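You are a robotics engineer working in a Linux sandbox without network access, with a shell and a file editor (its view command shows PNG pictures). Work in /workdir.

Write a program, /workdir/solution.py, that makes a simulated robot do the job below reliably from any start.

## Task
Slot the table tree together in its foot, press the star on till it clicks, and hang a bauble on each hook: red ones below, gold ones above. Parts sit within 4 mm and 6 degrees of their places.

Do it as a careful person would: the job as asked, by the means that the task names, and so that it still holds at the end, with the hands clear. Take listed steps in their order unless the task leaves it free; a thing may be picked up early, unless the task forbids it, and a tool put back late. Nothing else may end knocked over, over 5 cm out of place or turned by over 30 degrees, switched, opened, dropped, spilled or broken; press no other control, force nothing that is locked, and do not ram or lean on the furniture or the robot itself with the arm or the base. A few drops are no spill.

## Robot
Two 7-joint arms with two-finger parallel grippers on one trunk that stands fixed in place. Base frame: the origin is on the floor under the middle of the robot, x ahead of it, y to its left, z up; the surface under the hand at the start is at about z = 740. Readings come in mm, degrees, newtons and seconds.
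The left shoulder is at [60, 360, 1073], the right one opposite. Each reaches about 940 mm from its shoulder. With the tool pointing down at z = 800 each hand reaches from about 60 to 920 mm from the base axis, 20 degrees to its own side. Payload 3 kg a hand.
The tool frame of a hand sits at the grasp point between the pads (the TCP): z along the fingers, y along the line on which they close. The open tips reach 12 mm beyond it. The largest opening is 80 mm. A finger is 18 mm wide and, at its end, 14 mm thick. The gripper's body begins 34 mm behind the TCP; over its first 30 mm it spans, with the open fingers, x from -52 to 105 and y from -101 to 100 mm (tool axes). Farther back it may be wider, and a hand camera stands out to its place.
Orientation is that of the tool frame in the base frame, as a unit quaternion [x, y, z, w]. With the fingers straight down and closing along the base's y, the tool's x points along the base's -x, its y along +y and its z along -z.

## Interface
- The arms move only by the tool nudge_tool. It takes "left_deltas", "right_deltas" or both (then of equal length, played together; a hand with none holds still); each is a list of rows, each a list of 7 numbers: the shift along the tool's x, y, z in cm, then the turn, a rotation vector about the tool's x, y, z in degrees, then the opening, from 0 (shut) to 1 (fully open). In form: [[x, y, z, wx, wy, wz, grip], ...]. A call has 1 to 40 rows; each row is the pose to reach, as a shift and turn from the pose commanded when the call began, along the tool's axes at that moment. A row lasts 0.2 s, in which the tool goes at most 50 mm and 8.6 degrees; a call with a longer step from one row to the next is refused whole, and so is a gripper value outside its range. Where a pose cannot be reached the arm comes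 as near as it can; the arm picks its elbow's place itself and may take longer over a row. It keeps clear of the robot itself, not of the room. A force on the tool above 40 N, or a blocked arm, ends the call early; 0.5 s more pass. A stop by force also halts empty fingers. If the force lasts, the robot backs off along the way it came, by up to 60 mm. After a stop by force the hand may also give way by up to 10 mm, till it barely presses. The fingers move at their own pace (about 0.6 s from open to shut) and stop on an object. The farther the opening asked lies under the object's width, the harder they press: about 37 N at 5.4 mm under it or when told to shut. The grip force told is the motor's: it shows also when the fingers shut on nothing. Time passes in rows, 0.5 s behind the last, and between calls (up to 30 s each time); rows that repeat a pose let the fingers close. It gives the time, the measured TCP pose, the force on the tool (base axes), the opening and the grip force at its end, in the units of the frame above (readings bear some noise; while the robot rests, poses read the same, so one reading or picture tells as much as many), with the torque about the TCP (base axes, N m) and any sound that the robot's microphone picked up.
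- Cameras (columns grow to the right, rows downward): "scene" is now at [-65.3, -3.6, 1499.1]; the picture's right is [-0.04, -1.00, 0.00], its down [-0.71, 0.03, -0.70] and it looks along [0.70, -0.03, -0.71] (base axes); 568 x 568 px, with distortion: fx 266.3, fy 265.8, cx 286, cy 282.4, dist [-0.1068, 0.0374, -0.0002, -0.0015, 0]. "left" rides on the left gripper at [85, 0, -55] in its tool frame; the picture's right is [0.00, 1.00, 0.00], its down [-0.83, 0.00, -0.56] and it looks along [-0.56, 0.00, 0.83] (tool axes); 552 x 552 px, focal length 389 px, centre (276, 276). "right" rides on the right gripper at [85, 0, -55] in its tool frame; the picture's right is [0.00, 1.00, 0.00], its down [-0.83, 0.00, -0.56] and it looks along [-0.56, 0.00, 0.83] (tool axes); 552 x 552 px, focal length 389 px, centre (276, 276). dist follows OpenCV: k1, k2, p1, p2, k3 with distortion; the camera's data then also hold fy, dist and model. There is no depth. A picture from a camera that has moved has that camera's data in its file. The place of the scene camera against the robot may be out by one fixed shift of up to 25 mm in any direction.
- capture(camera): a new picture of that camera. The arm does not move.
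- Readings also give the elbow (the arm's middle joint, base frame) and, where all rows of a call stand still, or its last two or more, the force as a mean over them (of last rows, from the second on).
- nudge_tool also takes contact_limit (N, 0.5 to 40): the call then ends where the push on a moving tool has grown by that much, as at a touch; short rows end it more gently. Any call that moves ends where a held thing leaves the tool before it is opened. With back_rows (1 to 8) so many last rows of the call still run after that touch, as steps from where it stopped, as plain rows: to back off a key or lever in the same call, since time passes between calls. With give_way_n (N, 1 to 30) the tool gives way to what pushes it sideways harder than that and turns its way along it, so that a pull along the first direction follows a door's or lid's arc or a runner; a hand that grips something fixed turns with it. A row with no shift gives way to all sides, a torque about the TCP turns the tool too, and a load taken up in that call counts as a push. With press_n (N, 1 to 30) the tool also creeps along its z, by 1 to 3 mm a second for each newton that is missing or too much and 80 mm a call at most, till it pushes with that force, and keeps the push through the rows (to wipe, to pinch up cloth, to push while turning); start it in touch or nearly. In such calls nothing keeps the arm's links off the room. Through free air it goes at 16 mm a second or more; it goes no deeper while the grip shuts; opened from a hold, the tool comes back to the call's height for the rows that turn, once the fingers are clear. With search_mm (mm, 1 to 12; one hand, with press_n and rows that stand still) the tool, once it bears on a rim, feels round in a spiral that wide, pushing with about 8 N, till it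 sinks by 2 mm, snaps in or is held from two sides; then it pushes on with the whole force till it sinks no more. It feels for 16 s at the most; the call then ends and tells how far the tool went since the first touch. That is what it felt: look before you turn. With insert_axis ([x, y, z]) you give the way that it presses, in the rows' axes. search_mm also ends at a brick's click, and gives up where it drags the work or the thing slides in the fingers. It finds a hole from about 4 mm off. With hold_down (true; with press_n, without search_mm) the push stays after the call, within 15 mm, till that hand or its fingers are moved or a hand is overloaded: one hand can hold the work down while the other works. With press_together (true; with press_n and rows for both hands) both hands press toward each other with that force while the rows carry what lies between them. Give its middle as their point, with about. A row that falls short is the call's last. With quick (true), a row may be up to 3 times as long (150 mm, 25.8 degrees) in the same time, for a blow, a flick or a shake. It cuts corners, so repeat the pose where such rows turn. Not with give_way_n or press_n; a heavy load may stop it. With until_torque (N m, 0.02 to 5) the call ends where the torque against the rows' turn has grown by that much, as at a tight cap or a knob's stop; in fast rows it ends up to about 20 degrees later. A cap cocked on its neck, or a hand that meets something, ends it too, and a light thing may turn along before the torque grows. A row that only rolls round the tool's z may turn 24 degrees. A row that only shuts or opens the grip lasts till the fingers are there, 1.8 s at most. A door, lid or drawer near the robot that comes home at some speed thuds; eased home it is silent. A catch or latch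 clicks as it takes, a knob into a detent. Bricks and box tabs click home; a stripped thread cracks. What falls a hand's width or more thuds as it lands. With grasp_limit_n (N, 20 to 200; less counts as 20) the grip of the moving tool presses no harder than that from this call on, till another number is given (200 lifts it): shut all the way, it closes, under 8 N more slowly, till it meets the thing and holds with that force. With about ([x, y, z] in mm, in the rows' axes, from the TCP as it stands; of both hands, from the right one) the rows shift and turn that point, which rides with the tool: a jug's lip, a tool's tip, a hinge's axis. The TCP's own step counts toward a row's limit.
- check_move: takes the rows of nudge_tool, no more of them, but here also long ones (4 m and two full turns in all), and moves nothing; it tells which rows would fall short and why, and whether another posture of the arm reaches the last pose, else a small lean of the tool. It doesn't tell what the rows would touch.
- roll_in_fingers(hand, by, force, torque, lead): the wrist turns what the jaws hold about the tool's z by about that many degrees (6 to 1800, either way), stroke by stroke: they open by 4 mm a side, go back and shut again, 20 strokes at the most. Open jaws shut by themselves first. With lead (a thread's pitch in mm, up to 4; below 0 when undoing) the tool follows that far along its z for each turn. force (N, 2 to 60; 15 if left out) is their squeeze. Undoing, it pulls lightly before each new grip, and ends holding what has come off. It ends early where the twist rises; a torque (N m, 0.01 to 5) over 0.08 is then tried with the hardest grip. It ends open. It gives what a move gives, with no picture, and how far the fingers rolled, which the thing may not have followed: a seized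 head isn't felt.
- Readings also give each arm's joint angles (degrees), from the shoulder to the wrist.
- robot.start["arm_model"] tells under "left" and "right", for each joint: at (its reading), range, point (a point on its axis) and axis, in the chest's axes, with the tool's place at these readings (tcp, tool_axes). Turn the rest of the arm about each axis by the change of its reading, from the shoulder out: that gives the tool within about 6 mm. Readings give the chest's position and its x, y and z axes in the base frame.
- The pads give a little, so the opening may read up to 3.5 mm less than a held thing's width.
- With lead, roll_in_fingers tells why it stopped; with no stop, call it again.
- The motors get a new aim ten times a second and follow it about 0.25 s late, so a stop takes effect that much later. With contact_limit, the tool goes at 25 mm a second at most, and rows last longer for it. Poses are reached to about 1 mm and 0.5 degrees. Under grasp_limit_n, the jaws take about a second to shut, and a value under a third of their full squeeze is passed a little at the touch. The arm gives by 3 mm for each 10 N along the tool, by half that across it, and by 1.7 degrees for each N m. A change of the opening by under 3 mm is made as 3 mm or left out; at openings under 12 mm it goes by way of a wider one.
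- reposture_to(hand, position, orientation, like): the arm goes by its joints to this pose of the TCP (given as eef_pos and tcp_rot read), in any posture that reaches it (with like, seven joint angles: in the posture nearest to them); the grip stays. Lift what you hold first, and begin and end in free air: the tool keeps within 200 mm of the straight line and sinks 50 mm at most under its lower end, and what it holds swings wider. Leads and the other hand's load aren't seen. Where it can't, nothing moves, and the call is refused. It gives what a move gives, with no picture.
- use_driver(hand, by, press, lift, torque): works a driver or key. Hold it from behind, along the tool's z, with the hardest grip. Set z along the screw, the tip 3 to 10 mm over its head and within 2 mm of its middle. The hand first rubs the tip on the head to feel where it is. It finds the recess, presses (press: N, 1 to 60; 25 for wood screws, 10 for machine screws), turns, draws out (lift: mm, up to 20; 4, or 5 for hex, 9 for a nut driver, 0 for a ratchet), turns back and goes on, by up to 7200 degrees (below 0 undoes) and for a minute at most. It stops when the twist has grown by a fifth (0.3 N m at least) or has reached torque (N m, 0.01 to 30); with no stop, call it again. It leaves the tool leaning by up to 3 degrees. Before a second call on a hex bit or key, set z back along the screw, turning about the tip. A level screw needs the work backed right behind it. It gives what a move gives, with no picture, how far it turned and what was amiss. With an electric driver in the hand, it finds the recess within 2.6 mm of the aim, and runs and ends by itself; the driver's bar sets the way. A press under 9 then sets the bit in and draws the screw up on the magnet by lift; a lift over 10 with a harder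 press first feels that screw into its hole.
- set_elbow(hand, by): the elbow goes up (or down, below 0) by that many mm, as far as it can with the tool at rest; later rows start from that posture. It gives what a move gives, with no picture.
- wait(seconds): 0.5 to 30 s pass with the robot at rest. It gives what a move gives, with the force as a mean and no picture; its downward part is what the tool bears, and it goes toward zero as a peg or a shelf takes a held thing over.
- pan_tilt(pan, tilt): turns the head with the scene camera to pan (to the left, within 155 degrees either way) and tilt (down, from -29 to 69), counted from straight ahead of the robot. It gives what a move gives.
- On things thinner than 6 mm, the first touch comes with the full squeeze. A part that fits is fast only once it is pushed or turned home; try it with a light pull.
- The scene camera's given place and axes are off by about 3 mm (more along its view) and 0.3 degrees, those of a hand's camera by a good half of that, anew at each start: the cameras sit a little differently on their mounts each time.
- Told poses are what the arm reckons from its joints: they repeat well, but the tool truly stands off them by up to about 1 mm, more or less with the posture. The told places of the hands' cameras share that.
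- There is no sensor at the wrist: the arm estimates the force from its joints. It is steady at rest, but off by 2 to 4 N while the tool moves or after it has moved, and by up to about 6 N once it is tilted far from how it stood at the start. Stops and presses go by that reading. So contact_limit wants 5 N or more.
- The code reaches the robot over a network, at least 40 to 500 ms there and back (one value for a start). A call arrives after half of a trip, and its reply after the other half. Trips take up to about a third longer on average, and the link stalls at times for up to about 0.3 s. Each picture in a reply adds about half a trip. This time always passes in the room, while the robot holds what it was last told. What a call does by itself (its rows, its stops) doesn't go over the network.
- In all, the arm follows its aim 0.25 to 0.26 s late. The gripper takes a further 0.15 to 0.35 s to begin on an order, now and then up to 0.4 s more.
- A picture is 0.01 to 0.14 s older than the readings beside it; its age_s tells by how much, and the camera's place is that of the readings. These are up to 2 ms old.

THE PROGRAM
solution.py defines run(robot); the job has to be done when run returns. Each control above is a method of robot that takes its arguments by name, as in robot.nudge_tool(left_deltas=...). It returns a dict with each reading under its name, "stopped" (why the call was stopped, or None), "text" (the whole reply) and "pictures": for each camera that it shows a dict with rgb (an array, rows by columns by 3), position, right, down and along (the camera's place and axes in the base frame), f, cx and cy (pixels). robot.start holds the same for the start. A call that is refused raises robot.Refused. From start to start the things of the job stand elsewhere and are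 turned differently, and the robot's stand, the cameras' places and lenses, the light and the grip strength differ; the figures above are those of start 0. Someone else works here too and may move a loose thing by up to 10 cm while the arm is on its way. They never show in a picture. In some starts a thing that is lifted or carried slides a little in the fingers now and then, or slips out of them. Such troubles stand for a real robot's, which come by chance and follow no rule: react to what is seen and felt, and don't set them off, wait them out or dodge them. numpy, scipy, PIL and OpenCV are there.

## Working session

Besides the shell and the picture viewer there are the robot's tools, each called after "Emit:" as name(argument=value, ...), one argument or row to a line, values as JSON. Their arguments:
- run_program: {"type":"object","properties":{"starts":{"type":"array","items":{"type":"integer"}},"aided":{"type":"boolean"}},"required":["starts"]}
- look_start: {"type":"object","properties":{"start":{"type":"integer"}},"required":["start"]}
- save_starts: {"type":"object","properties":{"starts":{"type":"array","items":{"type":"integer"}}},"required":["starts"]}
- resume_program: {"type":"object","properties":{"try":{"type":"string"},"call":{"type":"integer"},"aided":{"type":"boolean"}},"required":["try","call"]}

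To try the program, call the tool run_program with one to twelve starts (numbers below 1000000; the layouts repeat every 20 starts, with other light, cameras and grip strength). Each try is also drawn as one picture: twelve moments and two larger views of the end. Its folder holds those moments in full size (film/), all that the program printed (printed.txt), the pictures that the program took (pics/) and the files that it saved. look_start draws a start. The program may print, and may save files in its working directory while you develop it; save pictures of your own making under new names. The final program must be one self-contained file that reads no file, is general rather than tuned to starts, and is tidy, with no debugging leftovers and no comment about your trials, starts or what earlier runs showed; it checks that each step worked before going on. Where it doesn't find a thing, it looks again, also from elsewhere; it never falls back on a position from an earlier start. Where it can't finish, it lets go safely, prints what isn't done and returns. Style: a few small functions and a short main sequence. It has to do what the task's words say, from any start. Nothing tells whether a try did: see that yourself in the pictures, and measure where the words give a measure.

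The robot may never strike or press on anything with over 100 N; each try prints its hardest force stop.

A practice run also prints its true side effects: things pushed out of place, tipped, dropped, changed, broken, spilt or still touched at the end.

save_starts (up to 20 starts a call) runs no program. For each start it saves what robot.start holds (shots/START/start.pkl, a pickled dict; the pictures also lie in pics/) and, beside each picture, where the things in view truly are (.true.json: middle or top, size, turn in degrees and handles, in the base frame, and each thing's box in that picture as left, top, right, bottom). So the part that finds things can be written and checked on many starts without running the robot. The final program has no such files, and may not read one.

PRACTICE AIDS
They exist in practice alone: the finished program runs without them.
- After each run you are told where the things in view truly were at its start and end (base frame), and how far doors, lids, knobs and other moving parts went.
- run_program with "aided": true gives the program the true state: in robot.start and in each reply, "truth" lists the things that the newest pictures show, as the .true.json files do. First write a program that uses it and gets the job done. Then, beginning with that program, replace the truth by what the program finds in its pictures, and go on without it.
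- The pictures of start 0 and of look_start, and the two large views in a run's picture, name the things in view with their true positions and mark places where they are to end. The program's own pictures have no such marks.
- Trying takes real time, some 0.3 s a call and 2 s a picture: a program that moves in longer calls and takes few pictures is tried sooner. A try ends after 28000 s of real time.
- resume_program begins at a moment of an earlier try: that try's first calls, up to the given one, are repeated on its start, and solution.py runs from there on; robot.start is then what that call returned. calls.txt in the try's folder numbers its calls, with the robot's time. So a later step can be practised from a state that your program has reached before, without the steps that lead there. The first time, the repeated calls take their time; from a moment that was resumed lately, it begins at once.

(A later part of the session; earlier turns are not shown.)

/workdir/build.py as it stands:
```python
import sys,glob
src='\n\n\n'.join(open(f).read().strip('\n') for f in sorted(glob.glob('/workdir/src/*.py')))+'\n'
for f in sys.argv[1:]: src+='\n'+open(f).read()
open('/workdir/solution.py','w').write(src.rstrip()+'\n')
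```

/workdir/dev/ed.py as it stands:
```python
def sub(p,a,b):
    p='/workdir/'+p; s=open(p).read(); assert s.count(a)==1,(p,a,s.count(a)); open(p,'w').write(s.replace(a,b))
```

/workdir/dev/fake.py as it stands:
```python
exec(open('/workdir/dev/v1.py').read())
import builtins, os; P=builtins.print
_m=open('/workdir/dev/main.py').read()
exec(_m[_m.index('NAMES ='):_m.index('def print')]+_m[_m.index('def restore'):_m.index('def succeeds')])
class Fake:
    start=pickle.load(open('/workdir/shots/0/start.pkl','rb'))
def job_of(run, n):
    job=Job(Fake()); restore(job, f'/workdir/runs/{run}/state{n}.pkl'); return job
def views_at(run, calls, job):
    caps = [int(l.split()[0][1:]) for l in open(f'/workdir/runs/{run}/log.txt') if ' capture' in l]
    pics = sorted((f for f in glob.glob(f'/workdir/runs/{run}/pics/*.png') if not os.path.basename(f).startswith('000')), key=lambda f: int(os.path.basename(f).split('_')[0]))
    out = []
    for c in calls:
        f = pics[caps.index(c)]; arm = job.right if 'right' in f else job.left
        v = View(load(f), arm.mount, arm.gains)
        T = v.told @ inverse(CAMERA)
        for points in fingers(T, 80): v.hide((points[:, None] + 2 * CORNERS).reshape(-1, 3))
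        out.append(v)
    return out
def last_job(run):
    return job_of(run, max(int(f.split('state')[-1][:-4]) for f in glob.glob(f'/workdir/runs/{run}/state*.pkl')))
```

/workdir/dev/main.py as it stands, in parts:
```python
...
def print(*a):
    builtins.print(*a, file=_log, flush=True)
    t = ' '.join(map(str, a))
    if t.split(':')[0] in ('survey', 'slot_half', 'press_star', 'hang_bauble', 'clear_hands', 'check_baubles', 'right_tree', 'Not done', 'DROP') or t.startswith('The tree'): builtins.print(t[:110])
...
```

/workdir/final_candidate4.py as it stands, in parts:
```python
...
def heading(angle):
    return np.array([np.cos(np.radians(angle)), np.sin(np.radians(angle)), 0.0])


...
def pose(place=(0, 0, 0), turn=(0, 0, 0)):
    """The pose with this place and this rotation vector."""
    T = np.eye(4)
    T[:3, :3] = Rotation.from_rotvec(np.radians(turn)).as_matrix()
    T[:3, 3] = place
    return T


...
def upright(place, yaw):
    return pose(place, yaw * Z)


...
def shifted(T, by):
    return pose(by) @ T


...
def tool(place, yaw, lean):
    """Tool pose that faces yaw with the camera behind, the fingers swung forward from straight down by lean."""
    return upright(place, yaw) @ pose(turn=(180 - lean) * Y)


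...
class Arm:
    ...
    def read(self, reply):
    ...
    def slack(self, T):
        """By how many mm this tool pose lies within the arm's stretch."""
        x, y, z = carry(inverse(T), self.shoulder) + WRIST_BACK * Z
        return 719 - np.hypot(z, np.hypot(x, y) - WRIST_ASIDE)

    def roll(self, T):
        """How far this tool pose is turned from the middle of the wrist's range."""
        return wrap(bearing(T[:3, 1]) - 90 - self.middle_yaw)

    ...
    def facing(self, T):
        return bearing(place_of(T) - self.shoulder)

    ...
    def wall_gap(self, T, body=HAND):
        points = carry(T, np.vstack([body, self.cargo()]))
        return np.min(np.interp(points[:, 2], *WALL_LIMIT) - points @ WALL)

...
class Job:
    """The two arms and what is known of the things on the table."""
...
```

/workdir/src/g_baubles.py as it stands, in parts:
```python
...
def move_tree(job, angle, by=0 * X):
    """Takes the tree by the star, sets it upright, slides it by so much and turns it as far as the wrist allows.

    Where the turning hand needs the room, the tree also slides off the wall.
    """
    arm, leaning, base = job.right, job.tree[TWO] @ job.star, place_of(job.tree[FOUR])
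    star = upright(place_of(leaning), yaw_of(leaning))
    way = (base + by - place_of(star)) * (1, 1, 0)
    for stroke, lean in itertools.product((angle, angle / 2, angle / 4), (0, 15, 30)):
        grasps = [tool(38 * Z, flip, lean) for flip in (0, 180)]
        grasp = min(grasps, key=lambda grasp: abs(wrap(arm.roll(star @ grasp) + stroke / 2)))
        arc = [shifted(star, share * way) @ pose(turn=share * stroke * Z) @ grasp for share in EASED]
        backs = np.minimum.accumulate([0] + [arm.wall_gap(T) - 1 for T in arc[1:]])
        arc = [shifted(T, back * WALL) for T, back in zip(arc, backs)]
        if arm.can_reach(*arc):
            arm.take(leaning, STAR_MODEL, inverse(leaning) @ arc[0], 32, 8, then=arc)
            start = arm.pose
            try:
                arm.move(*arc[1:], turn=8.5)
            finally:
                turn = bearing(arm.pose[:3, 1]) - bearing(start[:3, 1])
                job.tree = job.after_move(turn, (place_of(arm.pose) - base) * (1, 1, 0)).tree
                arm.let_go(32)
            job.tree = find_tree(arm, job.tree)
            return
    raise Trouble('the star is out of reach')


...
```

View /workdir/runs/116_start4023/film.png

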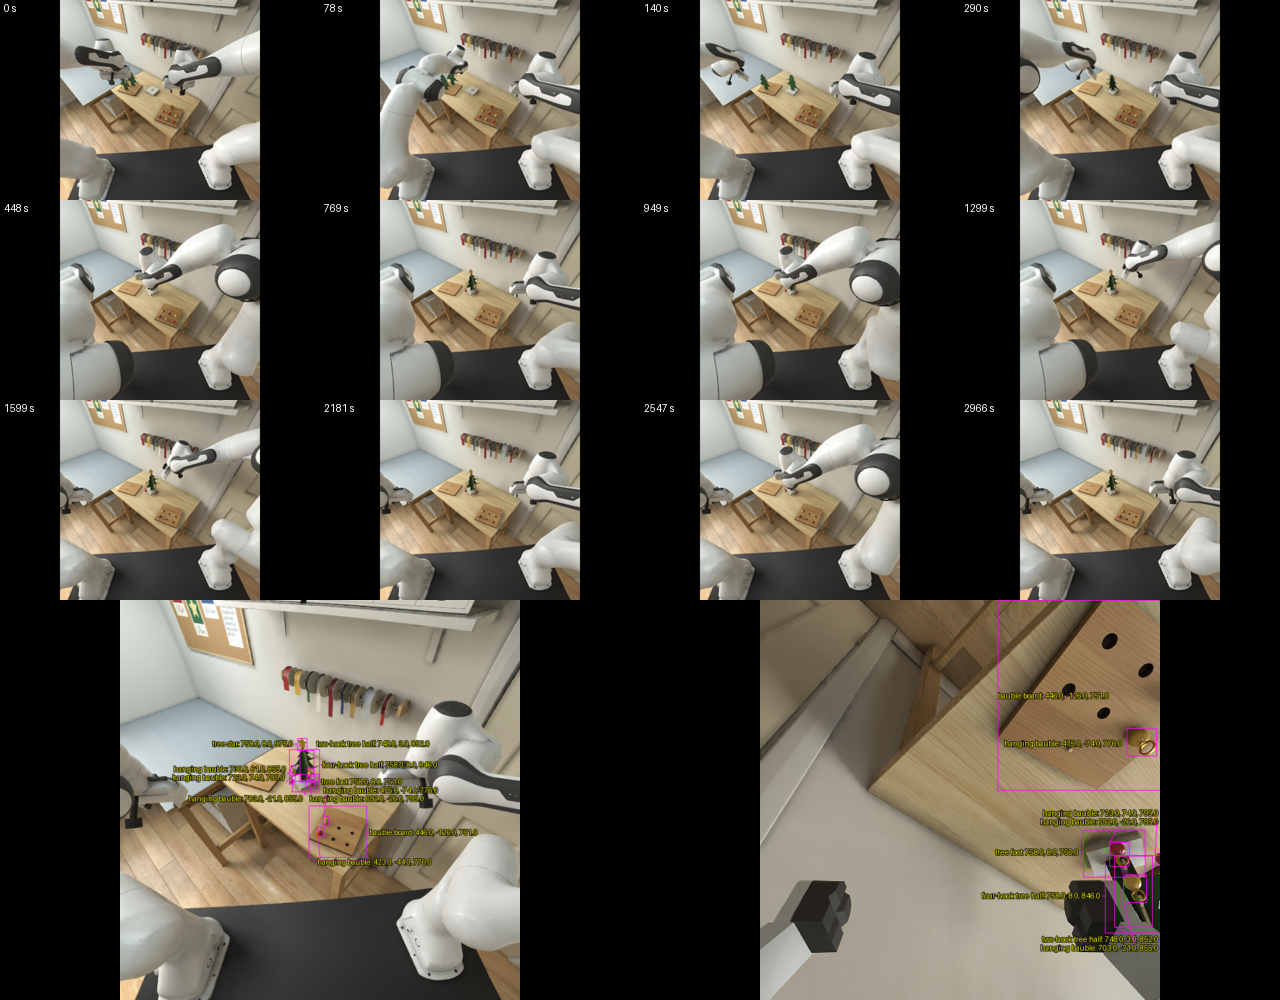

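```bash
cd /workdir && python build.py dev/log.py dev/main.py && cat dev/main.py dev/res.sh dev/log.py && cat > /tmp/h3.py <<'E'
exec(open('/workdir/dev/fake.py').read())
job=Job(Fake()); arm=job.right
for p in ((758,8),(754,6),(750,1),(745,0)):
  star=upright((*p,946),145)
  for flip in (0,180):
    for lean in (-30,-15,0,15,30):
        g=tool(38*Z,flip,lean)
        P(p,flip,lean,'roll',round(arm.roll(star@g)),[ (round(arm.slack(star@pose(turn=a*Z)@g)),round(arm.wall_gap(star@pose(turn=a*Z)@g))) for a in (0,-20,-40,-60,-85)])
E
python /tmp/h3.py
```

```text
_run, _succeeds = run, succeeds
import builtins, time, pickle
_log = open('log.txt', 'w')
NAMES = {FOUR: 'four', TWO: 'two'}
def print(*a):
    builtins.print(*a, file=_log, flush=True)
    t = ' '.join(map(str, a))
    if t.split(':')[0] in ('survey', 'slot_half', 'press_star', 'hang_bauble', 'clear_hands', 'check_baubles', 'right_tree', 'Not done', 'DROP') or t.startswith('The tree'): builtins.print(t[:110])
def save(job):
    d = {k: v for k, v in job.__dict__.items() if k not in ('robot', 'left', 'right')}
    for k in ('tree', 'racked'):
        if k in d: d[k] = {NAMES[h]: T for h, T in d[k].items()}
    d['lifted'] = [NAMES[h] for h in d['lifted']]
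    d['gains'] = (job.left.gains, job.right.gains)
    d['mounts'] = (job.left.mount, job.right.mount)
    pickle.dump(d, open(f'state{job.robot.n}.pkl', 'wb'))
def restore(job, path):
    d = pickle.load(open(path, 'rb'))
    job.left.mount, job.right.mount = d.pop('mounts')
    job.left.gains, job.right.gains = d.pop('gains', (1, 1))
    for k in ('tree', 'racked'):
        if d.get(k) is not None: d[k] = {FOUR if h in ('four', True) else TWO: T for h, T in d[k].items()}
    d['lifted'] = [FOUR if h == 'four' else TWO for h in d.get('lifted', [])]
    job.__dict__.update({k: v for k, v in d.items() if v is not None})
    for arm in (job.left, job.right): arm.opening = 80 if arm.width > 60 else 34
def succeeds(job, step, *d):
    print(f'== {step.__name__} {[NAMES.get(x, x) for x in d]} call {job.robot.n} t {job.robot.t}')
    print('  TRUE', hung_truth(job))
    save(job); job.robot.step = step.__name__
    return _succeeds(job, step, *d)
def run(robot):
    robot = Spy(robot); robot.verbose = True
    _run(robot)
#!/bin/bash
# res.sh RUN N 'steps python list' [extra files]
cat > /tmp/res.py <<EOT
def _run(robot):
    job = Job(robot); restore(job, '/workdir/runs/$1/state$2.pkl')
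    for step in $3:
        if not succeeds(job, *step): builtins.print("FAILED", step[0].__name__); break
    succeeds(job, clear_hands)
EOT
cd /workdir; python build.py dev/log.py dev/main.py /tmp/res.py "${@:4}"
np.set_printoptions(precision=1, suppress=True, linewidth=200)
def show(T):
    return f'{place_of(T)} yaw {yaw_of(T):.1f} tilt {turn_of(inverse(upright((0,0,0),yaw_of(T)))@T)[:2]}'
class Spy:
    def __init__(s, robot):
        s.r, s.start, s.Refused, s.n, s.truth, s.verbose = robot, robot.start, robot.Refused, 0, {}, True
        s.note(robot.start)
    def note(s, r):
        s.t = r.get('time_s', getattr(s, '__dict__').get('t', 0))
        for t in r.get('truth') or []: s.truth[t['name']] = t
        s.last_truth = r.get('truth') or s.__dict__.get('last_truth', [])
    def __getattr__(s, name):
        f = getattr(s.r, name)
        def call(**kw):
            r = f(**kw); s.n += 1; s.note(r)
            if name == 'nudge_tool':
                d = 'left' if 'left_deltas' in kw else 'right'
                w = r[d + '_gripper_width']; o = s.__dict__.setdefault('grip', {})
                if kw[d + '_deltas'][-1][6] == 0 and d not in o: o[d] = (r['time_s'], r[d + '_eef_pos']); print(f'  #{s.n} GRIP {d} w={w} t={r["time_s"]} p={r[d + "_eef_pos"]}')
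                if kw[d + '_deltas'][-1][6] > 0: o.pop(d, 0)
            if name == 'nudge_tool':
                d = 'left' if 'left_deltas' in kw else 'right'
                o = {k: v for k, v in kw.items() if 'deltas' not in k}
                extra = [l for l in r['text'].split('\n') if not l.startswith(('left', 'right', 'time_s', 'chest', 'head', 'stops so far'))]
                if s.verbose or o or r['stopped'] or 'heard' in r['text']:
                    print(f"  #{s.n} t={r['time_s']} {d[0]} {len(kw[d+'_deltas'])} {o or ''} p={r[d+'_eef_pos']} F={r[d+'_force']} w={r[d+'_gripper_width']} q={[round(q) for q in r[d+'_joint angles']]} {' | '.join(extra)[:330]}")
            elif name == 'check_move' and 'every row is in reach' not in r['text']:
                print(f'  #{s.n} check', r['text'][:200].replace('\n', ' '))
            elif name == 'reposture_to': print(f'  #{s.n} reposture', kw['hand'], r['time_s'], r[kw['hand'] + '_joint angles'], r['stopped'])
            elif name == 'set_elbow': print(f'  #{s.n} elbow', kw['hand'], r['time_s'], [round(q) for q in r[kw['hand'] + '_joint angles']], r['stopped'])
            elif name == 'capture' and s.verbose: print(f'  #{s.n} capture', kw)
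            return r
        return call
_init = View.__init__
def _keep(self, picture, *a, **k):
    _init(self, picture, *a, **k); self.rgb = np.asarray(picture['rgb'])
View.__init__ = _keep
def overlay(views, shapes, T, covers, floor, name):
    out = []
    for v in views:
        pts, nrm, edge = trace(v, shapes, T, 0.5, covers, floor)
        allp = np.concatenate([v.project(carry(T @ l, list(sh.edges(carry(inverse(T @ l), place_of(v.pose))))[0])).reshape(-1, 2) for sh, l in shapes] + [v.project(place_of(T))[None]])
        lo, hi = np.maximum(allp.min(0) - 25, 0).astype(int), np.minimum(allp.max(0) + 25, 551).astype(int)
        if min(hi - lo) < 5: continue
        k = min(6, 480 / max(hi - lo)); im = v.rgb.copy(); im[v.blind > 0] //= 2
        im = cv2.resize(np.ascontiguousarray(im[lo[1]:hi[1], lo[0]:hi[0], ::-1]), None, fx=k, fy=k, interpolation=cv2.INTER_CUBIC)
        px = v.project(carry(T, pts))
        for p, m in zip(px, np.sum(px * nrm, 1) - edge):
            cv2.circle(im, tuple(int(c) for c in ((p - lo + 0.5) * k - 0.5).round()), 1, (255, 255, 0) if abs(m) < 1.2 else (255, 0, 255), -1)
        pad = np.zeros((484, im.shape[1] + 4, 3), np.uint8); pad[:im.shape[0], :im.shape[1]] = im[:484]; out.append(pad)
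    if out: cv2.imwrite(name + '.jpg', np.hstack(out), [1, 88])
_fit, _count, _quiet, _shares = fit, [0], [0], []
def fit(views, shapes, guess, spread, reach, covers=(), floor=TABLE_Z, **kw):
    T, share, mount = _fit(views, shapes, guess, spread, reach, covers, floor, **kw)
    if _quiet[0]: return T, share, mount
    _count[0] += 1
    import sys
    print(f'  fit{_count[0]} {sys._getframe(1).f_code.co_name} {shapes[0][0].colour} n={len(views)} share={share:.2f} {show(T)}' + (f' mount {place_of(mount)} {turn_of(mount).round(2).tolist()}' if kw else ''))
    if share < 0.6: overlay(views, shapes, T, covers, floor, f'fit{_count[0]}')
    return T, share, mount
def lit(T): return f'pose({place_of(T).round(2).tolist()}, {turn_of(T).round(3).tolist()})'
def _hush(f, tell):
    def g(*a, **k):
        _quiet[0] += 1
        try: r = f(*a, **k)
        finally: _quiet[0] -= 1
        print('  ' + f.__name__, tell(r)); return r
    return g
fit_halves = _hush(fit_halves, lambda r: f'{r[1]:.2f} ' + ' '.join(('four ' if h is FOUR else 'two ') + show(T) for h, T in r[0].items()))
spot_baubles = _hush(spot_baubles, lambda r: ' '.join(f'{c[0]}{place_of(T).round()}y{yaw_of(T):.0f}t{tilt_of(T):.0f}' for c, T in r))
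_note = note_slip
def note_slip(arm, view):
    before, _quiet[0] = arm.held, _quiet[0] + 1
    try: _note(arm, view)
    finally: _quiet[0] -= 1
    fit([view], arm.load, arm.pose @ arm.held, (3, 3, 3, 0, 0, 0), 4)
    D = arm.held @ inverse(before); print('  slip', arm.side, place_of(D), turn_of(D))
spot_anyhow = _hush(spot_anyhow, lambda r: f'{r[1]:.2f} {show(r[0])}')
_off = off_notch
def off_notch(views, tree, side, colour):
    r = _off(views, tree, side, colour); print('  OFF', side, colour, len(views), r); return r
def hung_truth(job):
    rows = [t for t in job.robot.last_truth if t['name'] == 'hanging bauble' and t['centre'][2] > 785]
    four = [t for t in job.robot.last_truth if t['name'].startswith('four')]
    return four and ' '.join(f"[z{t['centre'][2]:.0f} r{np.hypot(*np.subtract(t['centre'], four[0]['centre'])[:2]):.0f} y{wrap(t['yaw'] - four[0]['yaw'], 90):.0f} t{t['tilt']}]" for t in rows)
(758, 8) 0 -30 roll 70 [(54, 37), (18, 37), (-20, 40), (-56, 46), (-90, 14)]
(758, 8) 0 -15 roll 70 [(33, 20), (14, 20), (-5, 25), (-24, 28), (-41, 7)]
(758, 8) 0 0 roll 70 [(8, 10), (8, 10), (8, 19), (8, 13), (8, 1)]
(758, 8) 0 15 roll 70 [(-19, -11), (0, -12), (20, -11), (38, -3), (54, -5)]
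(758, 8) 0 30 roll 70 [(-46, -72), (-9, -72), (29, -64), (63, -36), (93, -4)]
(758, 8) 180 -30 roll -110 [(-46, -72), (-9, -72), (29, -64), (63, -36), (93, -4)]
(758, 8) 180 -15 roll -110 [(-19, -11), (0, -12), (20, -11), (38, -3), (54, -5)]
(758, 8) 180 0 roll -110 [(8, 57), (8, 56), (8, 35), (8, 13), (8, 1)]
(758, 8) 180 15 roll -110 [(33, 74), (14, 74), (-5, 55), (-24, 28), (-41, 7)]
(758, 8) 180 30 roll -110 [(54, 98), (18, 98), (-20, 79), (-56, 46), (-90, 14)]
(754, 6) 0 -30 roll 70 [(58, 38), (23, 38), (-15, 42), (-51, 48), (-86, 16)]
(754, 6) 0 -15 roll 70 [(37, 21), (19, 21), (-1, 27), (-19, 29), (-37, 8)]
(754, 6) 0 0 roll 70 [(12, 12), (12, 12), (12, 20), (12, 14), (12, 3)]
(754, 6) 0 15 roll 70 [(-14, -9), (5, -10), (24, -10), (42, -2), (59, -3)]
(754, 6) 0 30 roll 70 [(-42, -70), (-5, -70), (33, -63), (67, -34), (98, -2)]
(754, 6) 180 -30 roll -110 [(-42, -70), (-5, -70), (33, -63), (67, -34), (98, -2)]
(754, 6) 180 -15 roll -110 [(-14, -9), (5, -10), (24, -10), (42, -2), (59, -3)]
(754, 6) 180 0 roll -110 [(12, 59), (12, 58), (12, 36), (12, 14), (12, 3)]
(754, 6) 180 15 roll -110 [(37, 76), (19, 76), (-1, 57), (-19, 29), (-37, 8)]
(754, 6) 180 30 roll -110 [(58, 100), (23, 100), (-15, 81), (-51, 48), (-86, 16)]
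(750, 1) 0 -30 roll 70 [(64, 38), (29, 38), (-9, 41), (-45, 47), (-80, 15)]
(750, 1) 0 -15 roll 70 [(43, 21), (25, 21), (5, 26), (-13, 29), (-31, 8)]
(750, 1) 0 0 roll 70 [(18, 11), (18, 11), (18, 20), (18, 14), (18, 2)]
(750, 1) 0 15 roll 70 [(-9, -10), (10, -11), (30, -11), (48, -2), (64, -4)]
(750, 1) 0 30 roll 70 [(-36, -71), (1, -71), (39, -63), (73, -35), (103, -3)]
(750, 1) 180 -30 roll -110 [(-36, -71), (1, -71), (39, -63), (73, -35), (103, -3)]
(750, 1) 180 -15 roll -110 [(-9, -10), (10, -11), (30, -11), (48, -2), (64, -4)]
(750, 1) 180 0 roll -110 [(18, 58), (18, 57), (18, 36), (18, 14), (18, 2)]
(750, 1) 180 15 roll -110 [(43, 75), (25, 75), (5, 56), (-13, 29), (-31, 8)]
(750, 1) 180 30 roll -110 [(64, 99), (29, 99), (-9, 80), (-45, 47), (-80, 15)]
(745, 0) 0 -30 roll 70 [(69, 41), (34, 41), (-5, 44), (-41, 50), (-75, 18)]
(745, 0) 0 -15 roll 70 [(48, 24), (29, 24), (10, 29), (-9, 32), (-26, 11)]
(745, 0) 0 0 roll 70 [(23, 14), (23, 14), (23, 22), (23, 17), (23, 5)]
(745, 0) 0 15 roll 70 [(-4, -7), (15, -8), (35, -8), (53, 1), (69, -1)]
(745, 0) 0 30 roll 70 [(-31, -68), (6, -68), (44, -60), (78, -32), (108, 0)]
(745, 0) 180 -30 roll -110 [(-31, -68), (6, -68), (44, -60), (78, -32), (108, 0)]
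(745, 0) 180 -15 roll -110 [(-4, -7), (15, -8), (35, -8), (53, 1), (69, -1)]
(745, 0) 180 0 roll -110 [(23, 61), (23, 60), (23, 39), (23, 17), (23, 5)]
(745, 0) 180 15 roll -110 [(48, 78), (29, 78), (10, 59), (-9, 32), (-26, 11)]
(745, 0) 180 30 roll -110 [(69, 102), (34, 102), (-5, 83), (-41, 50), (-75, 18)]
```

```bash
cd /workdir && python - <<'E'
exec(open('/workdir/dev/ed.py').read())
sub('src/g_baubles.py','''    Where the turning hand needs the room, the tree also slides off the wall.
''','''    Where the turning hand needs the room or the reach, the tree also slides off the wall or toward the arm.
''')
sub('src/g_baubles.py','''    for stroke, lean in itertools.product((angle, angle / 2, angle / 4), (0, 15, 30)):
''','''    way += min(arm.slack(shifted(star, way) @ tool(38 * Z, 0, 0)) - 20, 0) * heading(arm.facing(star))
    for stroke, lean in itertools.product((angle, angle / 2, angle / 4), (0, 15, -15, 30)):
''')
E
python build.py dev/log.py dev/main.py; cat dev/lg3.sh dev/lg4.sh
```

```text
#!/bin/bash
grep -v "capture\|inhand\|across\|sight_hook\|fit[0-9]* hangs\|elbow\|reposture\|hung .* 0.0$" /workdir/runs/$1/log.txt | sed -n "/${2:-==}/,\$p" | awk '/ check /{c++; next} c{print "  (" c " checks failed)"; c=0} !/^  #[0-9]+ t=/ || /stopped|heard/' | sed 's/F=[^]]*]//; s/ q=\[[^]]*\]//; s/stopped in row.*asked.*/touch/; s/the commanded pose.*//; s/fit_halves \([0-9.]*\) four \(\[[^]]*\]\) yaw \([-0-9.]*\).*/tree \1 \2 \3/; s/spot_baubles//; s/\.[0-9]\([] ,]\)/\1/g; s/  */ /g' | cut -c1-${3:-150}
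#!/bin/bash
sed -n "/${2:-==}/,\$p" /workdir/runs/$1/log.txt | grep -v "capture\|fit[0-9]\|GRIP" | sed 's/F=[^]]*]//; s/hand would fall short: row [0-9, ]*//; s/(1 is at the shoulder)//; s/another posture.*/+/; s/the commanded pose.*//; s/hardest press of base.*//; s/\.[0-9]\([] ,]\)/\1/g; s/  */ /g' | cut -c1-170 | head -${3:-60}
```

Emit:
run_program(
  starts=[4023,4035,4036,4020],
  aided=true,
)

```text
start 4023: the program ran to its end; ended at 730 s after 510 calls; force stops 0; side effects: none; picture: runs/117_start4023/film.png
truly, at the start (base frame, mm): tree foot middle [754.0, 6.0, 750.0], turned -130.0 degrees; four-hook tree half middle [846.0, 214.0, 844.0], turned -116.0 degrees; two-hook tree half middle [784.0, 268.0, 850.0], turned -116.0 degrees; hanging bauble middle [422.0, -43.0, 776.0], turned -119.0 degrees; hanging bauble middle [445.0, -125.0, 776.0], turned -119.0 degrees; hanging bauble middle [393.0, -95.0, 776.0], turned -119.0 degrees; hanging bauble middle [474.0, -73.0, 776.0], turned -119.0 degrees; hanging bauble middle [363.0, -148.0, 776.0], turned -119.0 degrees; hanging bauble middle [415.0, -177.0, 776.0], turned -119.0 degrees; tree star middle [497.0, -155.0, 785.0], turned 151.0 degrees; bauble board middle [445.0, -125.0, 751.0], turned -119.0 degrees; tree board middle [818.0, 246.0, 748.0], turned -116.0 degrees
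truly, at the end (base frame, mm): tree foot middle [747.0, 3.0, 750.0], turned -148.0 degrees; four-hook tree half middle [747.0, 2.0, 846.0], turned -147.0 degrees; two-hook tree half middle [742.0, 12.0, 852.0], turned 122.0 degrees; hanging bauble middle [684.0, -38.0, 795.0], turned -147.0 degrees; hanging bauble middle [708.0, 66.0, 795.0], turned 122.0 degrees; hanging bauble middle [715.0, 55.0, 855.0], turned 122.0 degrees; hanging bauble middle [696.0, -30.0, 855.0], turned -147.0 degrees; hanging bauble middle [810.0, 43.0, 795.0], turned 33.0 degrees; hanging bauble middle [800.0, 36.0, 855.0], turned 33.0 degrees; tree star middle [747.0, 3.0, 975.0], turned 60.0 degrees; bauble board middle [445.0, -125.0, 751.0], turned -119.0 degrees
The tree is done.

start 4035: the program ran to its end; ended at 842 s after 515 calls; force stops 0; side effects: none; picture: runs/117_start4035/film.png
truly, at the start (base frame, mm): tree foot middle [741.0, 5.0, 750.0], turned -133.0 degrees; four-hook tree half middle [865.0, 196.0, 844.0], turned -105.0 degrees; two-hook tree half middle [793.0, 238.0, 850.0], turned -105.0 degrees; hanging bauble middle [565.0, -89.0, 776.0], turned -172.0 degrees; hanging bauble middle [514.0, -157.0, 776.0], turned -172.0 degrees; hanging bauble middle [506.0, -98.0, 776.0], turned -172.0 degrees; hanging bauble middle [574.0, -148.0, 776.0], turned -172.0 degrees; hanging bauble middle [446.0, -107.0, 776.0], turned -172.0 degrees; hanging bauble middle [455.0, -166.0, 776.0], turned -172.0 degrees; tree star middle [523.0, -217.0, 785.0], turned 98.0 degrees; bauble board middle [514.0, -157.0, 751.0], turned -172.0 degrees; tree board middle [831.0, 222.0, 748.0], turned -105.0 degrees
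truly, at the end (base frame, mm): tree foot middle [741.0, 7.0, 750.0], turned -148.0 degrees; four-hook tree half middle [741.0, 7.0, 846.0], turned -147.0 degrees; two-hook tree half middle [736.0, 16.0, 852.0], turned 122.0 degrees; hanging bauble middle [678.0, -34.0, 795.0], turned -145.0 degrees; hanging bauble middle [700.0, 70.0, 795.0], turned 122.0 degrees; hanging bauble middle [709.0, 58.0, 855.0], turned 121.0 degrees; hanging bauble middle [690.0, -26.0, 855.0], turned -146.0 degrees; hanging bauble middle [805.0, 48.0, 795.0], turned 33.0 degrees; hanging bauble middle [793.0, 40.0, 855.0], turned 33.0 degrees; tree star middle [741.0, 6.0, 975.0], turned 63.0 degrees; bauble board middle [515.0, -158.0, 751.0], turned -172.0 degrees
The tree is done.

start 4036: the program ran to its end; ended at 1064 s after 649 calls; force stops 0; side effects: none; picture: runs/117_start4036/film.png
truly, at the start (base frame, mm): tree foot middle [673.0, 7.0, 750.0], turned -137.0 degrees; four-hook tree half middle [903.0, 86.0, 844.0], turned -115.0 degrees; two-hook tree half middle [840.0, 140.0, 850.0], turned -115.0 degrees; hanging bauble middle [584.0, -61.0, 776.0], turned -149.0 degrees; hanging bauble middle [563.0, -143.0, 776.0], turned -149.0 degrees; hanging bauble middle [532.0, -92.0, 776.0], turned -149.0 degrees; hanging bauble middle [615.0, -113.0, 776.0], turned -149.0 degrees; hanging bauble middle [481.0, -123.0, 776.0], turned -149.0 degrees; hanging bauble middle [512.0, -174.0, 776.0], turned -149.0 degrees; tree star middle [594.0, -195.0, 785.0], turned 121.0 degrees; bauble board middle [563.0, -143.0, 751.0], turned -149.0 degrees; tree board middle [874.0, 118.0, 748.0], turned -115.0 degrees
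truly, at the end (base frame, mm): tree foot middle [670.0, 5.0, 750.0], turned -137.0 degrees; four-hook tree half middle [670.0, 5.0, 846.0], turned -137.0 degrees; two-hook tree half middle [663.0, 13.0, 852.0], turned 132.0 degrees; hanging bauble middle [614.0, -48.0, 795.0], turned -137.0 degrees; hanging bauble middle [618.0, 62.0, 795.0], turned 132.0 degrees; hanging bauble middle [626.0, 53.0, 855.0], turned 132.0 degrees; hanging bauble middle [624.0, -39.0, 855.0], turned -139.0 degrees; hanging bauble middle [727.0, 59.0, 795.0], turned 43.0 degrees; hanging bauble middle [717.0, 50.0, 855.0], turned 43.0 degrees; tree star middle [670.0, 5.0, 975.0], turned 80.0 degrees; bauble board middle [563.0, -143.0, 751.0], turned -149.0 degrees
hang_bauble: the tree has moved
hang_bauble: the tree has moved
The tree is done.

start 4020: the program ran to its end; ended at 748 s after 506 calls; force stops 0; side effects: none; picture: runs/117_start4020/film.png
truly, at the start (base frame, mm): tree foot middle [730.0, -47.0, 750.0], turned -164.0 degrees; four-hook tree half middle [837.0, 201.0, 844.0], turned -131.0 degrees; two-hook tree half middle [791.0, 270.0, 850.0], turned -131.0 degrees; hanging bauble middle [489.0, -112.0, 776.0], turned -122.0 degrees; hanging bauble middle [508.0, -194.0, 776.0], turned -122.0 degrees; hanging bauble middle [457.0, -162.0, 776.0], turned -122.0 degrees; hanging bauble middle [540.0, -143.0, 776.0], turned -122.0 degrees; hanging bauble middle [426.0, -213.0, 776.0], turned -122.0 degrees; hanging bauble middle [477.0, -245.0, 776.0], turned -122.0 degrees; tree star middle [559.0, -226.0, 785.0], turned 148.0 degrees; bauble board middle [508.0, -194.0, 751.0], turned -122.0 degrees; tree board middle [818.0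, 240.0, 748.0], turned -131.0 degrees
truly, at the end (base frame, mm): tree foot middle [717.0, -37.0, 750.0], turned -164.0 degrees; four-hook tree half middle [716.0, -37.0, 846.0], turned -164.0 degrees; two-hook tree half middle [714.0, -26.0, 852.0], turned 105.0 degrees; hanging bauble middle [642.0, -58.0, 795.0], turned -161.0 degrees; hanging bauble middle [697.0, 37.0, 795.0], turned 105.0 degrees; hanging bauble middle [699.0, 22.0, 856.0], turned 106.0 degrees; hanging bauble middle [657.0, -54.0, 855.0], turned -162.0 degrees; hanging bauble middle [790.0, -16.0, 795.0], turned 16.0 degrees; hanging bauble middle [777.0, -20.0, 855.0], turned 16.0 degrees; tree star middle [716.0, -37.0, 975.0], turned 74.0 degrees; bauble board middle [509.0, -195.0, 751.0], turned -122.0 degrees
The tree is done.
```

```bash
cd /workdir; grep -n "bring_to_hook\|tree has moved\|^== \|fit_halves" runs/117_start4036/log.txt | sed -n '/hang_bauble/,$p' | cut -c1-200 | head -60; ls runs/117_start4023/state*; grep -n "wait" runs/116_start4023/calls.txt | head -5; grep -n "wait\|repost" runs/116_start4035/calls.txt | head -50
```

```text
210:== hang_bauble ['far', 'red'] call 201 t 349.6
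217:  fit_halves 0.85 four [670.7   6.8 745.5] yaw -137.7 tilt [ 0.2 -0.4] two [670.9   6.9 745.4] yaw 132.4 tilt [0.1 0.3]
240:  fit_halves 0.90 four [669.1   9.7 745.6] yaw 11.1 tilt [-0.2  0.2] two [669.8   8.9 746.3] yaw -78.9 tilt [ 0.1 -0.3]
259:  fit31 bring_to_hook green n=1 share=0.92 [668.9  12.1 744.3] yaw -78.9 tilt [ 0.1 -0.3]
260:hang_bauble: the tree has moved
275:  fit_halves 0.88 four [668.2   9.3 745.7] yaw 11.2 tilt [-0.2  0.3] two [669.    8.5 746.5] yaw -78.9 tilt [ 0.1 -0.3]
301:  fit36 bring_to_hook green n=1 share=0.96 [671.8   9.4 746.3] yaw -78.9 tilt [ 0.1 -0.3]
315:  fit_halves 0.84 four [669.    9.5 745.8] yaw 11.1 tilt [-0.2  0.2] two [669.6   8.9 746.5] yaw -78.8 tilt [ 0.1 -0.3]
319:== hang_bauble ['far', 'gold'] call 304 t 527.7
325:  fit_halves 0.84 four [668.6   9.3 745.8] yaw 11.2 tilt [-0.2  0.3] two [669.4   8.6 746.8] yaw -78.8 tilt [ 0.2 -0.3]
357:  fit45 bring_to_hook green n=1 share=0.95 [671.5   9.9 745.7] yaw -78.8 tilt [ 0.2 -0.3]
371:  fit_halves 0.70 four [668.6  10.  745.4] yaw 11.1 tilt [0.  0.2] two [669.2   8.7 746.2] yaw -78.8 tilt [ 0.1 -0.3]
375:== hang_bauble ['left', 'red'] call 352 t 605.0
381:  fit_halves 0.70 four [668.5   9.9 745.5] yaw 11.1 tilt [0.  0.2] two [669.    8.6 746.3] yaw -78.8 tilt [ 0.1 -0.3]
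404:  fit_halves 0.84 four [667.5   6.9 746.1] yaw -76.5 tilt [ 0.1 -0.3] two [666.8   6.8 745.4] yaw -167.6 tilt [ 0.2 -0.4]
423:  fit56 bring_to_hook green n=1 share=0.94 [670.6   7.8 746.5] yaw -76.5 tilt [ 0.1 -0.3]
438:  fit_halves 0.78 four [668.2   6.8 746.4] yaw -76.8 tilt [ 0.1 -0.3] two [667.4   7.1 745.8] yaw -167.0 tilt [ 0.2 -0.2]
465:  fit_halves 0.78 four [667.8   6.8 746.7] yaw -76.9 tilt [ 0.2 -0.3] two [666.8   6.8 745.9] yaw -167.5 tilt [ 0.3 -0.3]
469:== hang_bauble ['left', 'gold'] call 433 t 737.0
475:  fit_halves 0.80 four [667.9   7.  746.5] yaw -76.8 tilt [ 0.1 -0.3] two [667.2   6.9 745.8] yaw -167.7 tilt [ 0.3 -0.3]
502:  fit70 bring_to_hook green n=1 share=0.84 [668.2  10.5 744.2] yaw -76.8 tilt [ 0.1 -0.3]
503:hang_bauble: the tree has moved
518:  fit_halves 0.81 four [667.6   6.9 746.3] yaw -76.8 tilt [ 0.1 -0.3] two [666.8   7.  745.3] yaw -167.5 tilt [ 0.2 -0.3]
544:  fit75 bring_to_hook green n=1 share=0.95 [670.3   7.9 746.1] yaw -76.8 tilt [ 0.1 -0.3]
559:  fit_halves 0.71 four [667.7   6.7 746.7] yaw -76.8 tilt [ 0.2 -0.3] two [667.    7.4 746. ] yaw -167.4 tilt [ 0.  -0.1]
563:== hang_bauble ['near', 'red'] call 521 t 874.9
569:  fit_halves 0.70 four [667.5   6.8 746.8] yaw -76.8 tilt [ 0.2 -0.3] two [666.7   7.3 746. ] yaw -167.5 tilt [ 0.  -0.2]
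593:  fit_halves 0.82 four [667.3   4.1 746.5] yaw -137.0 tilt [ 0.2 -0.5] two [667.9   4.6 746.1] yaw 131.1 tilt [-0.1  0.4]
614:  fit86 bring_to_hook green n=1 share=0.90 [667.8   7.7 744.7] yaw 131.1 tilt [-0.1  0.4]
629:  fit_halves 0.78 four [667.1   4.6 745.8] yaw -137.0 tilt [ 0.1 -0.5] two [667.5   5.1 745.6] yaw 132.0 tilt [-0.   0.2]
633:== hang_bauble ['near', 'gold'] call 583 t 972.0
639:  fit_halves 0.79 four [667.7   4.5 746. ] yaw -137.1 tilt [ 0.2 -0.4] two [668.1   4.8 745.7] yaw 131.6 tilt [-0.   0.4]
665:  fit95 bring_to_hook green n=1 share=0.93 [670.5   5.6 745.4] yaw 131.6 tilt [-0.   0.4]
686:  fit_halves 0.70 four [668.3   4.6 745.9] yaw -137.0 tilt [ 0.2 -0.4] two [668.6   4.9 745.8] yaw 131.9 tilt [-0.   0.3]
690:== right_tree [] call 632 t 1039.1
696:  fit_halves 0.73 four [668.1   4.4 746.5] yaw -137.0 tilt [ 0.3 -0.3] two [668.1   4.4 745.8] yaw 131.2 tilt [0.  0.5]
698:== check_baubles [] call 638 t 1046.7
719:== clear_hands [] call 649 t 1063.4
runs/117_start4023/state0.pkl
runs/117_start4023/state134.pkl
runs/117_start4023/state171.pkl
runs/117_start4023/state229.pkl
runs/117_start4023/state278.pkl
runs/117_start4023/state340.pkl
runs/117_start4023/state382.pkl
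runs/117_start4023/state40.pkl
runs/117_start4023/state443.pkl
runs/117_start4023/state493.pkl
runs/117_start4023/state499.pkl
runs/117_start4023/state510.pkl
runs/117_start4023/state85.pkl
193:193 327.1 s wait
470:470 730.9 s wait
495:495 763.4 s wait
520:520 796.1 s wait
544:544 827.2 s wait
103:103 177.6 s reposture_to
152:152 269.9 s reposture_to
383:383 651.8 s wait
392:392 670.5 s reposture_to
595:595 991.9 s wait
607:607 1017.3 s reposture_to
655:655 1084.8 s wait
667:667 1110.8 s reposture_to
715:715 1177.2 s wait
730:730 1200.7 s reposture_to
741:741 1224.8 s reposture_to
```

```bash
cd /workdir && for n in 259 301 357 423 502 544 614 665; do sed -n "$((n-4)),${n}p" runs/117_start4036/log.txt | grep -v capture | sed 's/F=[^]]*]//' | cut -c1-170; echo; done; sed -n 614,628p runs/117_start4036/log.txt | cut -c1-170
```

```text
  #244 t=426.1 r 5  p=[476.2, -123.5, 852.5]  w=18.7 q=[-65, -46, 109, 146, 137, 31, -100] 
  #246 t=428.6 r 7  p=[551.1, -11.8, 888.9]  w=18.7 q=[-89, -39, 137, 121, 98, -4, -49] 
  fit30 note_ring light n=1 share=0.84 [553.3  -9.8 883.9] yaw 11.0 tilt [0.5 2. ]
  fit31 bring_to_hook green n=1 share=0.92 [668.9  12.1 744.3] yaw -78.9 tilt [ 0.1 -0.3]

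  #288 t=504.2 r 5  p=[473.1, -122.4, 851.4]  w=18.9 q=[-60, 55, 74, 149, -141, 42, 92] 
  #290 t=506.6 r 7  p=[549.9, -11.8, 887.5]  w=18.9 q=[-35, 58, 76, 129, -118, 58, 99] 
  fit35 note_ring light n=1 share=0.83 [553.8  -9.8 884.7] yaw 10.3 tilt [-6.1  3.5]
  fit36 bring_to_hook green n=1 share=0.96 [671.8   9.4 746.3] yaw -78.9 tilt [ 0.1 -0.3]

  #337 reposture right 583.4 [-2.9, -0.5, 41.2, 117.7, 0.3, 62.5, 18.4] None
  #338 t=586.0 r 9  p=[549.8, -13.6, 888.4]  w=18.6 q=[15, 21, 17, 125, -102, 18, 115] 
  fit44 note_ring light n=1 share=0.80 [552.1 -12.2 883.8] yaw 11.1 tilt [0.7 3.9]
  fit45 bring_to_hook green n=1 share=0.95 [671.5   9.9 745.7] yaw -78.8 tilt [ 0.2 -0.3]

  #394 t=678.4 r 5  p=[558.2, -143.5, 852.9]  w=18.9 q=[-52, 49, 64, 133, -131, 24, 86] 
  #396 t=680.8 r 7  p=[548.3, -17.2, 887.8]  w=18.9 q=[-33, 47, 70, 129, -115, 47, 102] 
  fit55 note_ring light n=1 share=0.84 [552.  -15.7 884.8] yaw 12.7 tilt [-5.   5.2]
  fit56 bring_to_hook green n=1 share=0.94 [670.6   7.8 746.5] yaw -76.5 tilt [ 0.1 -0.3]

  #460 t=779.2 r 5  p=[527.2, -91.3, 852.3]  w=18.9 q=[-75, -48, 114, 135, 131, 29, -94] 
  #462 t=781.4 r 6  p=[549.1, -17.9, 889.0]  w=18.9 q=[-83, -42, 130, 122, 107, 1, -56] 
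  fit69 note_ring light n=1 share=0.83 [552.  -16.4 883.9] yaw 12.2 tilt [-0.7  3.8]
  fit70 bring_to_hook green n=1 share=0.84 [668.2  10.5 744.2] yaw -76.8 tilt [ 0.1 -0.3]

  #504 t=851.6 r 5  p=[526.4, -89.6, 852.8]  w=18.9 q=[-36, 37, 58, 134, -128, 24, 96] 
  #506 t=853.8 r 6  p=[549.0, -18.0, 888.9]  w=18.9 q=[-26, 38, 62, 128, -112, 39, 106] 
  fit74 note_ring light n=1 share=0.84 [552.2 -16.  885. ] yaw 12.2 tilt [-4.8  2.2]
  fit75 bring_to_hook green n=1 share=0.95 [670.3   7.9 746.1] yaw -76.8 tilt [ 0.1 -0.3]

  #566 t=948.5 r 5  p=[578.6, -62.0, 852.4]  w=18.7 q=[-82, -54, 117, 125, 122, 30, -83] 
  #568 t=950.6 r 5  p=[578.9, -77.7, 889.5]  w=18.7 q=[-81, -48, 110, 130, 118, 40, -96] 
  fit85 note_ring light n=1 share=0.83 [581.1 -74.  884.4] yaw 43.0 tilt [0.6 3.8]
  fit86 bring_to_hook green n=1 share=0.90 [667.8   7.7 744.7] yaw 131.1 tilt [-0.1  0.4]

  #609 t=1010.1 r 5  p=[610.3, -113.1, 852.2]  w=18.7 q=[-31, 42, 48, 120, -125, 13, 90] 
  #611 t=1012.2 r 5  p=[579.2, -77.2, 889.0]  w=18.7 q=[-28, 36, 47, 121, -121, 3, 82] 
  fit94 note_ring light n=1 share=0.85 [581.5 -73.5 885.5] yaw 42.9 tilt [-3.   3.5]
  fit95 bring_to_hook green n=1 share=0.93 [670.5   5.6 745.4] yaw 131.6 tilt [-0.   0.4]

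  fit86 bring_to_hook green n=1 share=0.90 [667.8   7.7 744.7] yaw 131.1 tilt [-0.1  0.4]
  #570 t=953.6 r 8  p=[596.9, -63.1, 820.2] F=[-0.8, 0.8, 0.4] w=18.7 q=[-88, -58, 118, 123, 127, 42, -98] 
  #571 t=955.5 r 6  p=[608.8, -51.6, 822.6] F=[-0.4, 0.8, 0.0] w=18.7 q=[-89, -59, 119, 120, 126, 40, -97] 
  #572 capture {'camera': 'right'}
  fit87 note_ring light n=1 share=0.74 [610.8 -48.3 817.3] yaw 42.9 tilt [-0.4  4. ]
  fit88 seat_bauble light n=1 share=0.58 [610.8 -46.3 816.5] yaw -137.1 tilt [ 0.3 -0.1]
  #573 t=957.8 r 5  p=[609.9, -49.5, 816.2] F=[0.0, 1.5, 2.1] w=18.7 q=[-90, -60, 120, 119, 126, 40, -96] 
  #574 t=959.6 r 4  p=[609.9, -49.5, 816.2] F=[0.0, 1.4, 2.0] w=31.7 q=[-90, -60, 120, 119, 126, 40, -96] 
  #575 t=961.5 r 6  p=[557.8, -96.8, 847.0] F=[0.2, 2.4, 1.0] w=31.7 q=[-81, -51, 113, 133, 126, 41, -102] 
  #577 t=964.8 r 11  p=[581.3, -151.8, 1019.6] F=[0.5, 0.4, 1.5] w=80.0 q=[-75, -33, 87, 127, 63, 56, -83] 
  #578 elbow right 966.3 [-71, -10, 90, 130, 38, 40, -69] None
  #579 capture {'camera': 'right'}
  #581 t=969.9 r 11  p=[487.4, 1.7, 1019.9] F=[-1.0, 1.3, 1.5] w=80.0 q=[-50, -49, 87, 129, 52, 47, 8] 
  #582 elbow right 972.0 [-46, -9, 87, 132, -9, 33, 49] None
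  #583 capture {'camera': 'right'}
```

```bash
cd /workdir && cat > /tmp/h4.py <<'E'
import re,glob,numpy as np
H=lambda a:np.array([np.cos(np.radians(a)),np.sin(np.radians(a)),0])
from scipy.spatial.transform import Rotation as R
num=r'\[([^\]]*)\] yaw (\S+) tilt \[([^\]]*)\]'
f=lambda m,i:(np.array(m[i].split(),float),float(m[i+1]),np.array(m[i+2].split(),float))
rows=[]
for d in sorted(glob.glob('runs/1[01][0-9]_*/log.txt')):
    tree=b=None
    for l in open(d):
        if l.startswith('== hang_bauble'): side,col=re.findall(r"'(\w+)'",l)
        m=re.search('fit_halves \S+ four '+num+' two '+num,l)
        if m: tree=(f(m,1),f(m,4))
        m=re.search('bring_to_hook .*share=\S+ '+num,l)
        if m: b=f(m,1)[0]-tree[0 if side=='left' else 1][0]
        m=re.search('seat_bauble .*share=(\S+) '+num,l)
        if m and b is not None:
            p,yaw,_=f(m,2); q,y0,t=tree[1 if side=='left' else 0]
            Rm=R.from_euler('z',y0,degrees=True)*R.from_rotvec(np.radians([*t,0]))
            lat=Rm.apply([0,1,0])*(-1 if side=='far' else 1)
            rows.append((b@H(yaw),b@lat,b[2],(p-q)@lat,float(m[1]))); b=None
r=np.array(rows); np.set_printoptions(precision=2,suppress=True)
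print(len(r),'mean',r.mean(0),'sd',r.std(0),'max',np.abs(r).max(0))
print('corr',np.corrcoef(r[:,1],r[:,3])[0,1],np.polyfit(r[:,1],r[:,3],1),'resid sd',(r[:,3]-r[:,1]).std(),np.abs(r[:,3]-r[:,1]).max())
print(np.percentile(np.linalg.norm(r[:,:3],axis=1),[50,90,99]))
E
python /tmp/h4.py 2>&1 | tail -4
```

```text
  File "/tmp/h4.py", line 14, in <module>
    if m: b=f(m,1)[0]-tree[0 if side=='left' else 1][0]
                      ~~~~^^^^^^^^^^^^^^^^^^^^^^^^^^
TypeError: 'NoneType' object is not subscriptable
```

```bash
cd /workdir && sed -i 's/if m: b=f(m,1)/if m and tree: b=f(m,1)/; s#runs/1\[01\]\[0-9\]_\*/log.txt.)#runs/10[24]_*/log.txt'"'"')+glob.glob("runs/11[0-7]_*/log.txt")#' /tmp/h4.py && python /tmp/h4.py 2>&1 | tail -4
```

```text
  m=re.search('seat_bauble .*share=(\S+) '+num,l)
173 mean [ 0.16 -0.25 -0.16 -0.25  0.69] sd [0.77 0.73 0.52 0.76 0.12] max [3.22 2.34 2.1  2.03 1.  ]
corr 0.8699798801889969 [ 0.91 -0.03] resid sd 0.38074908614531056 1.231826369589195
[0.83 2.02 3.14]
```

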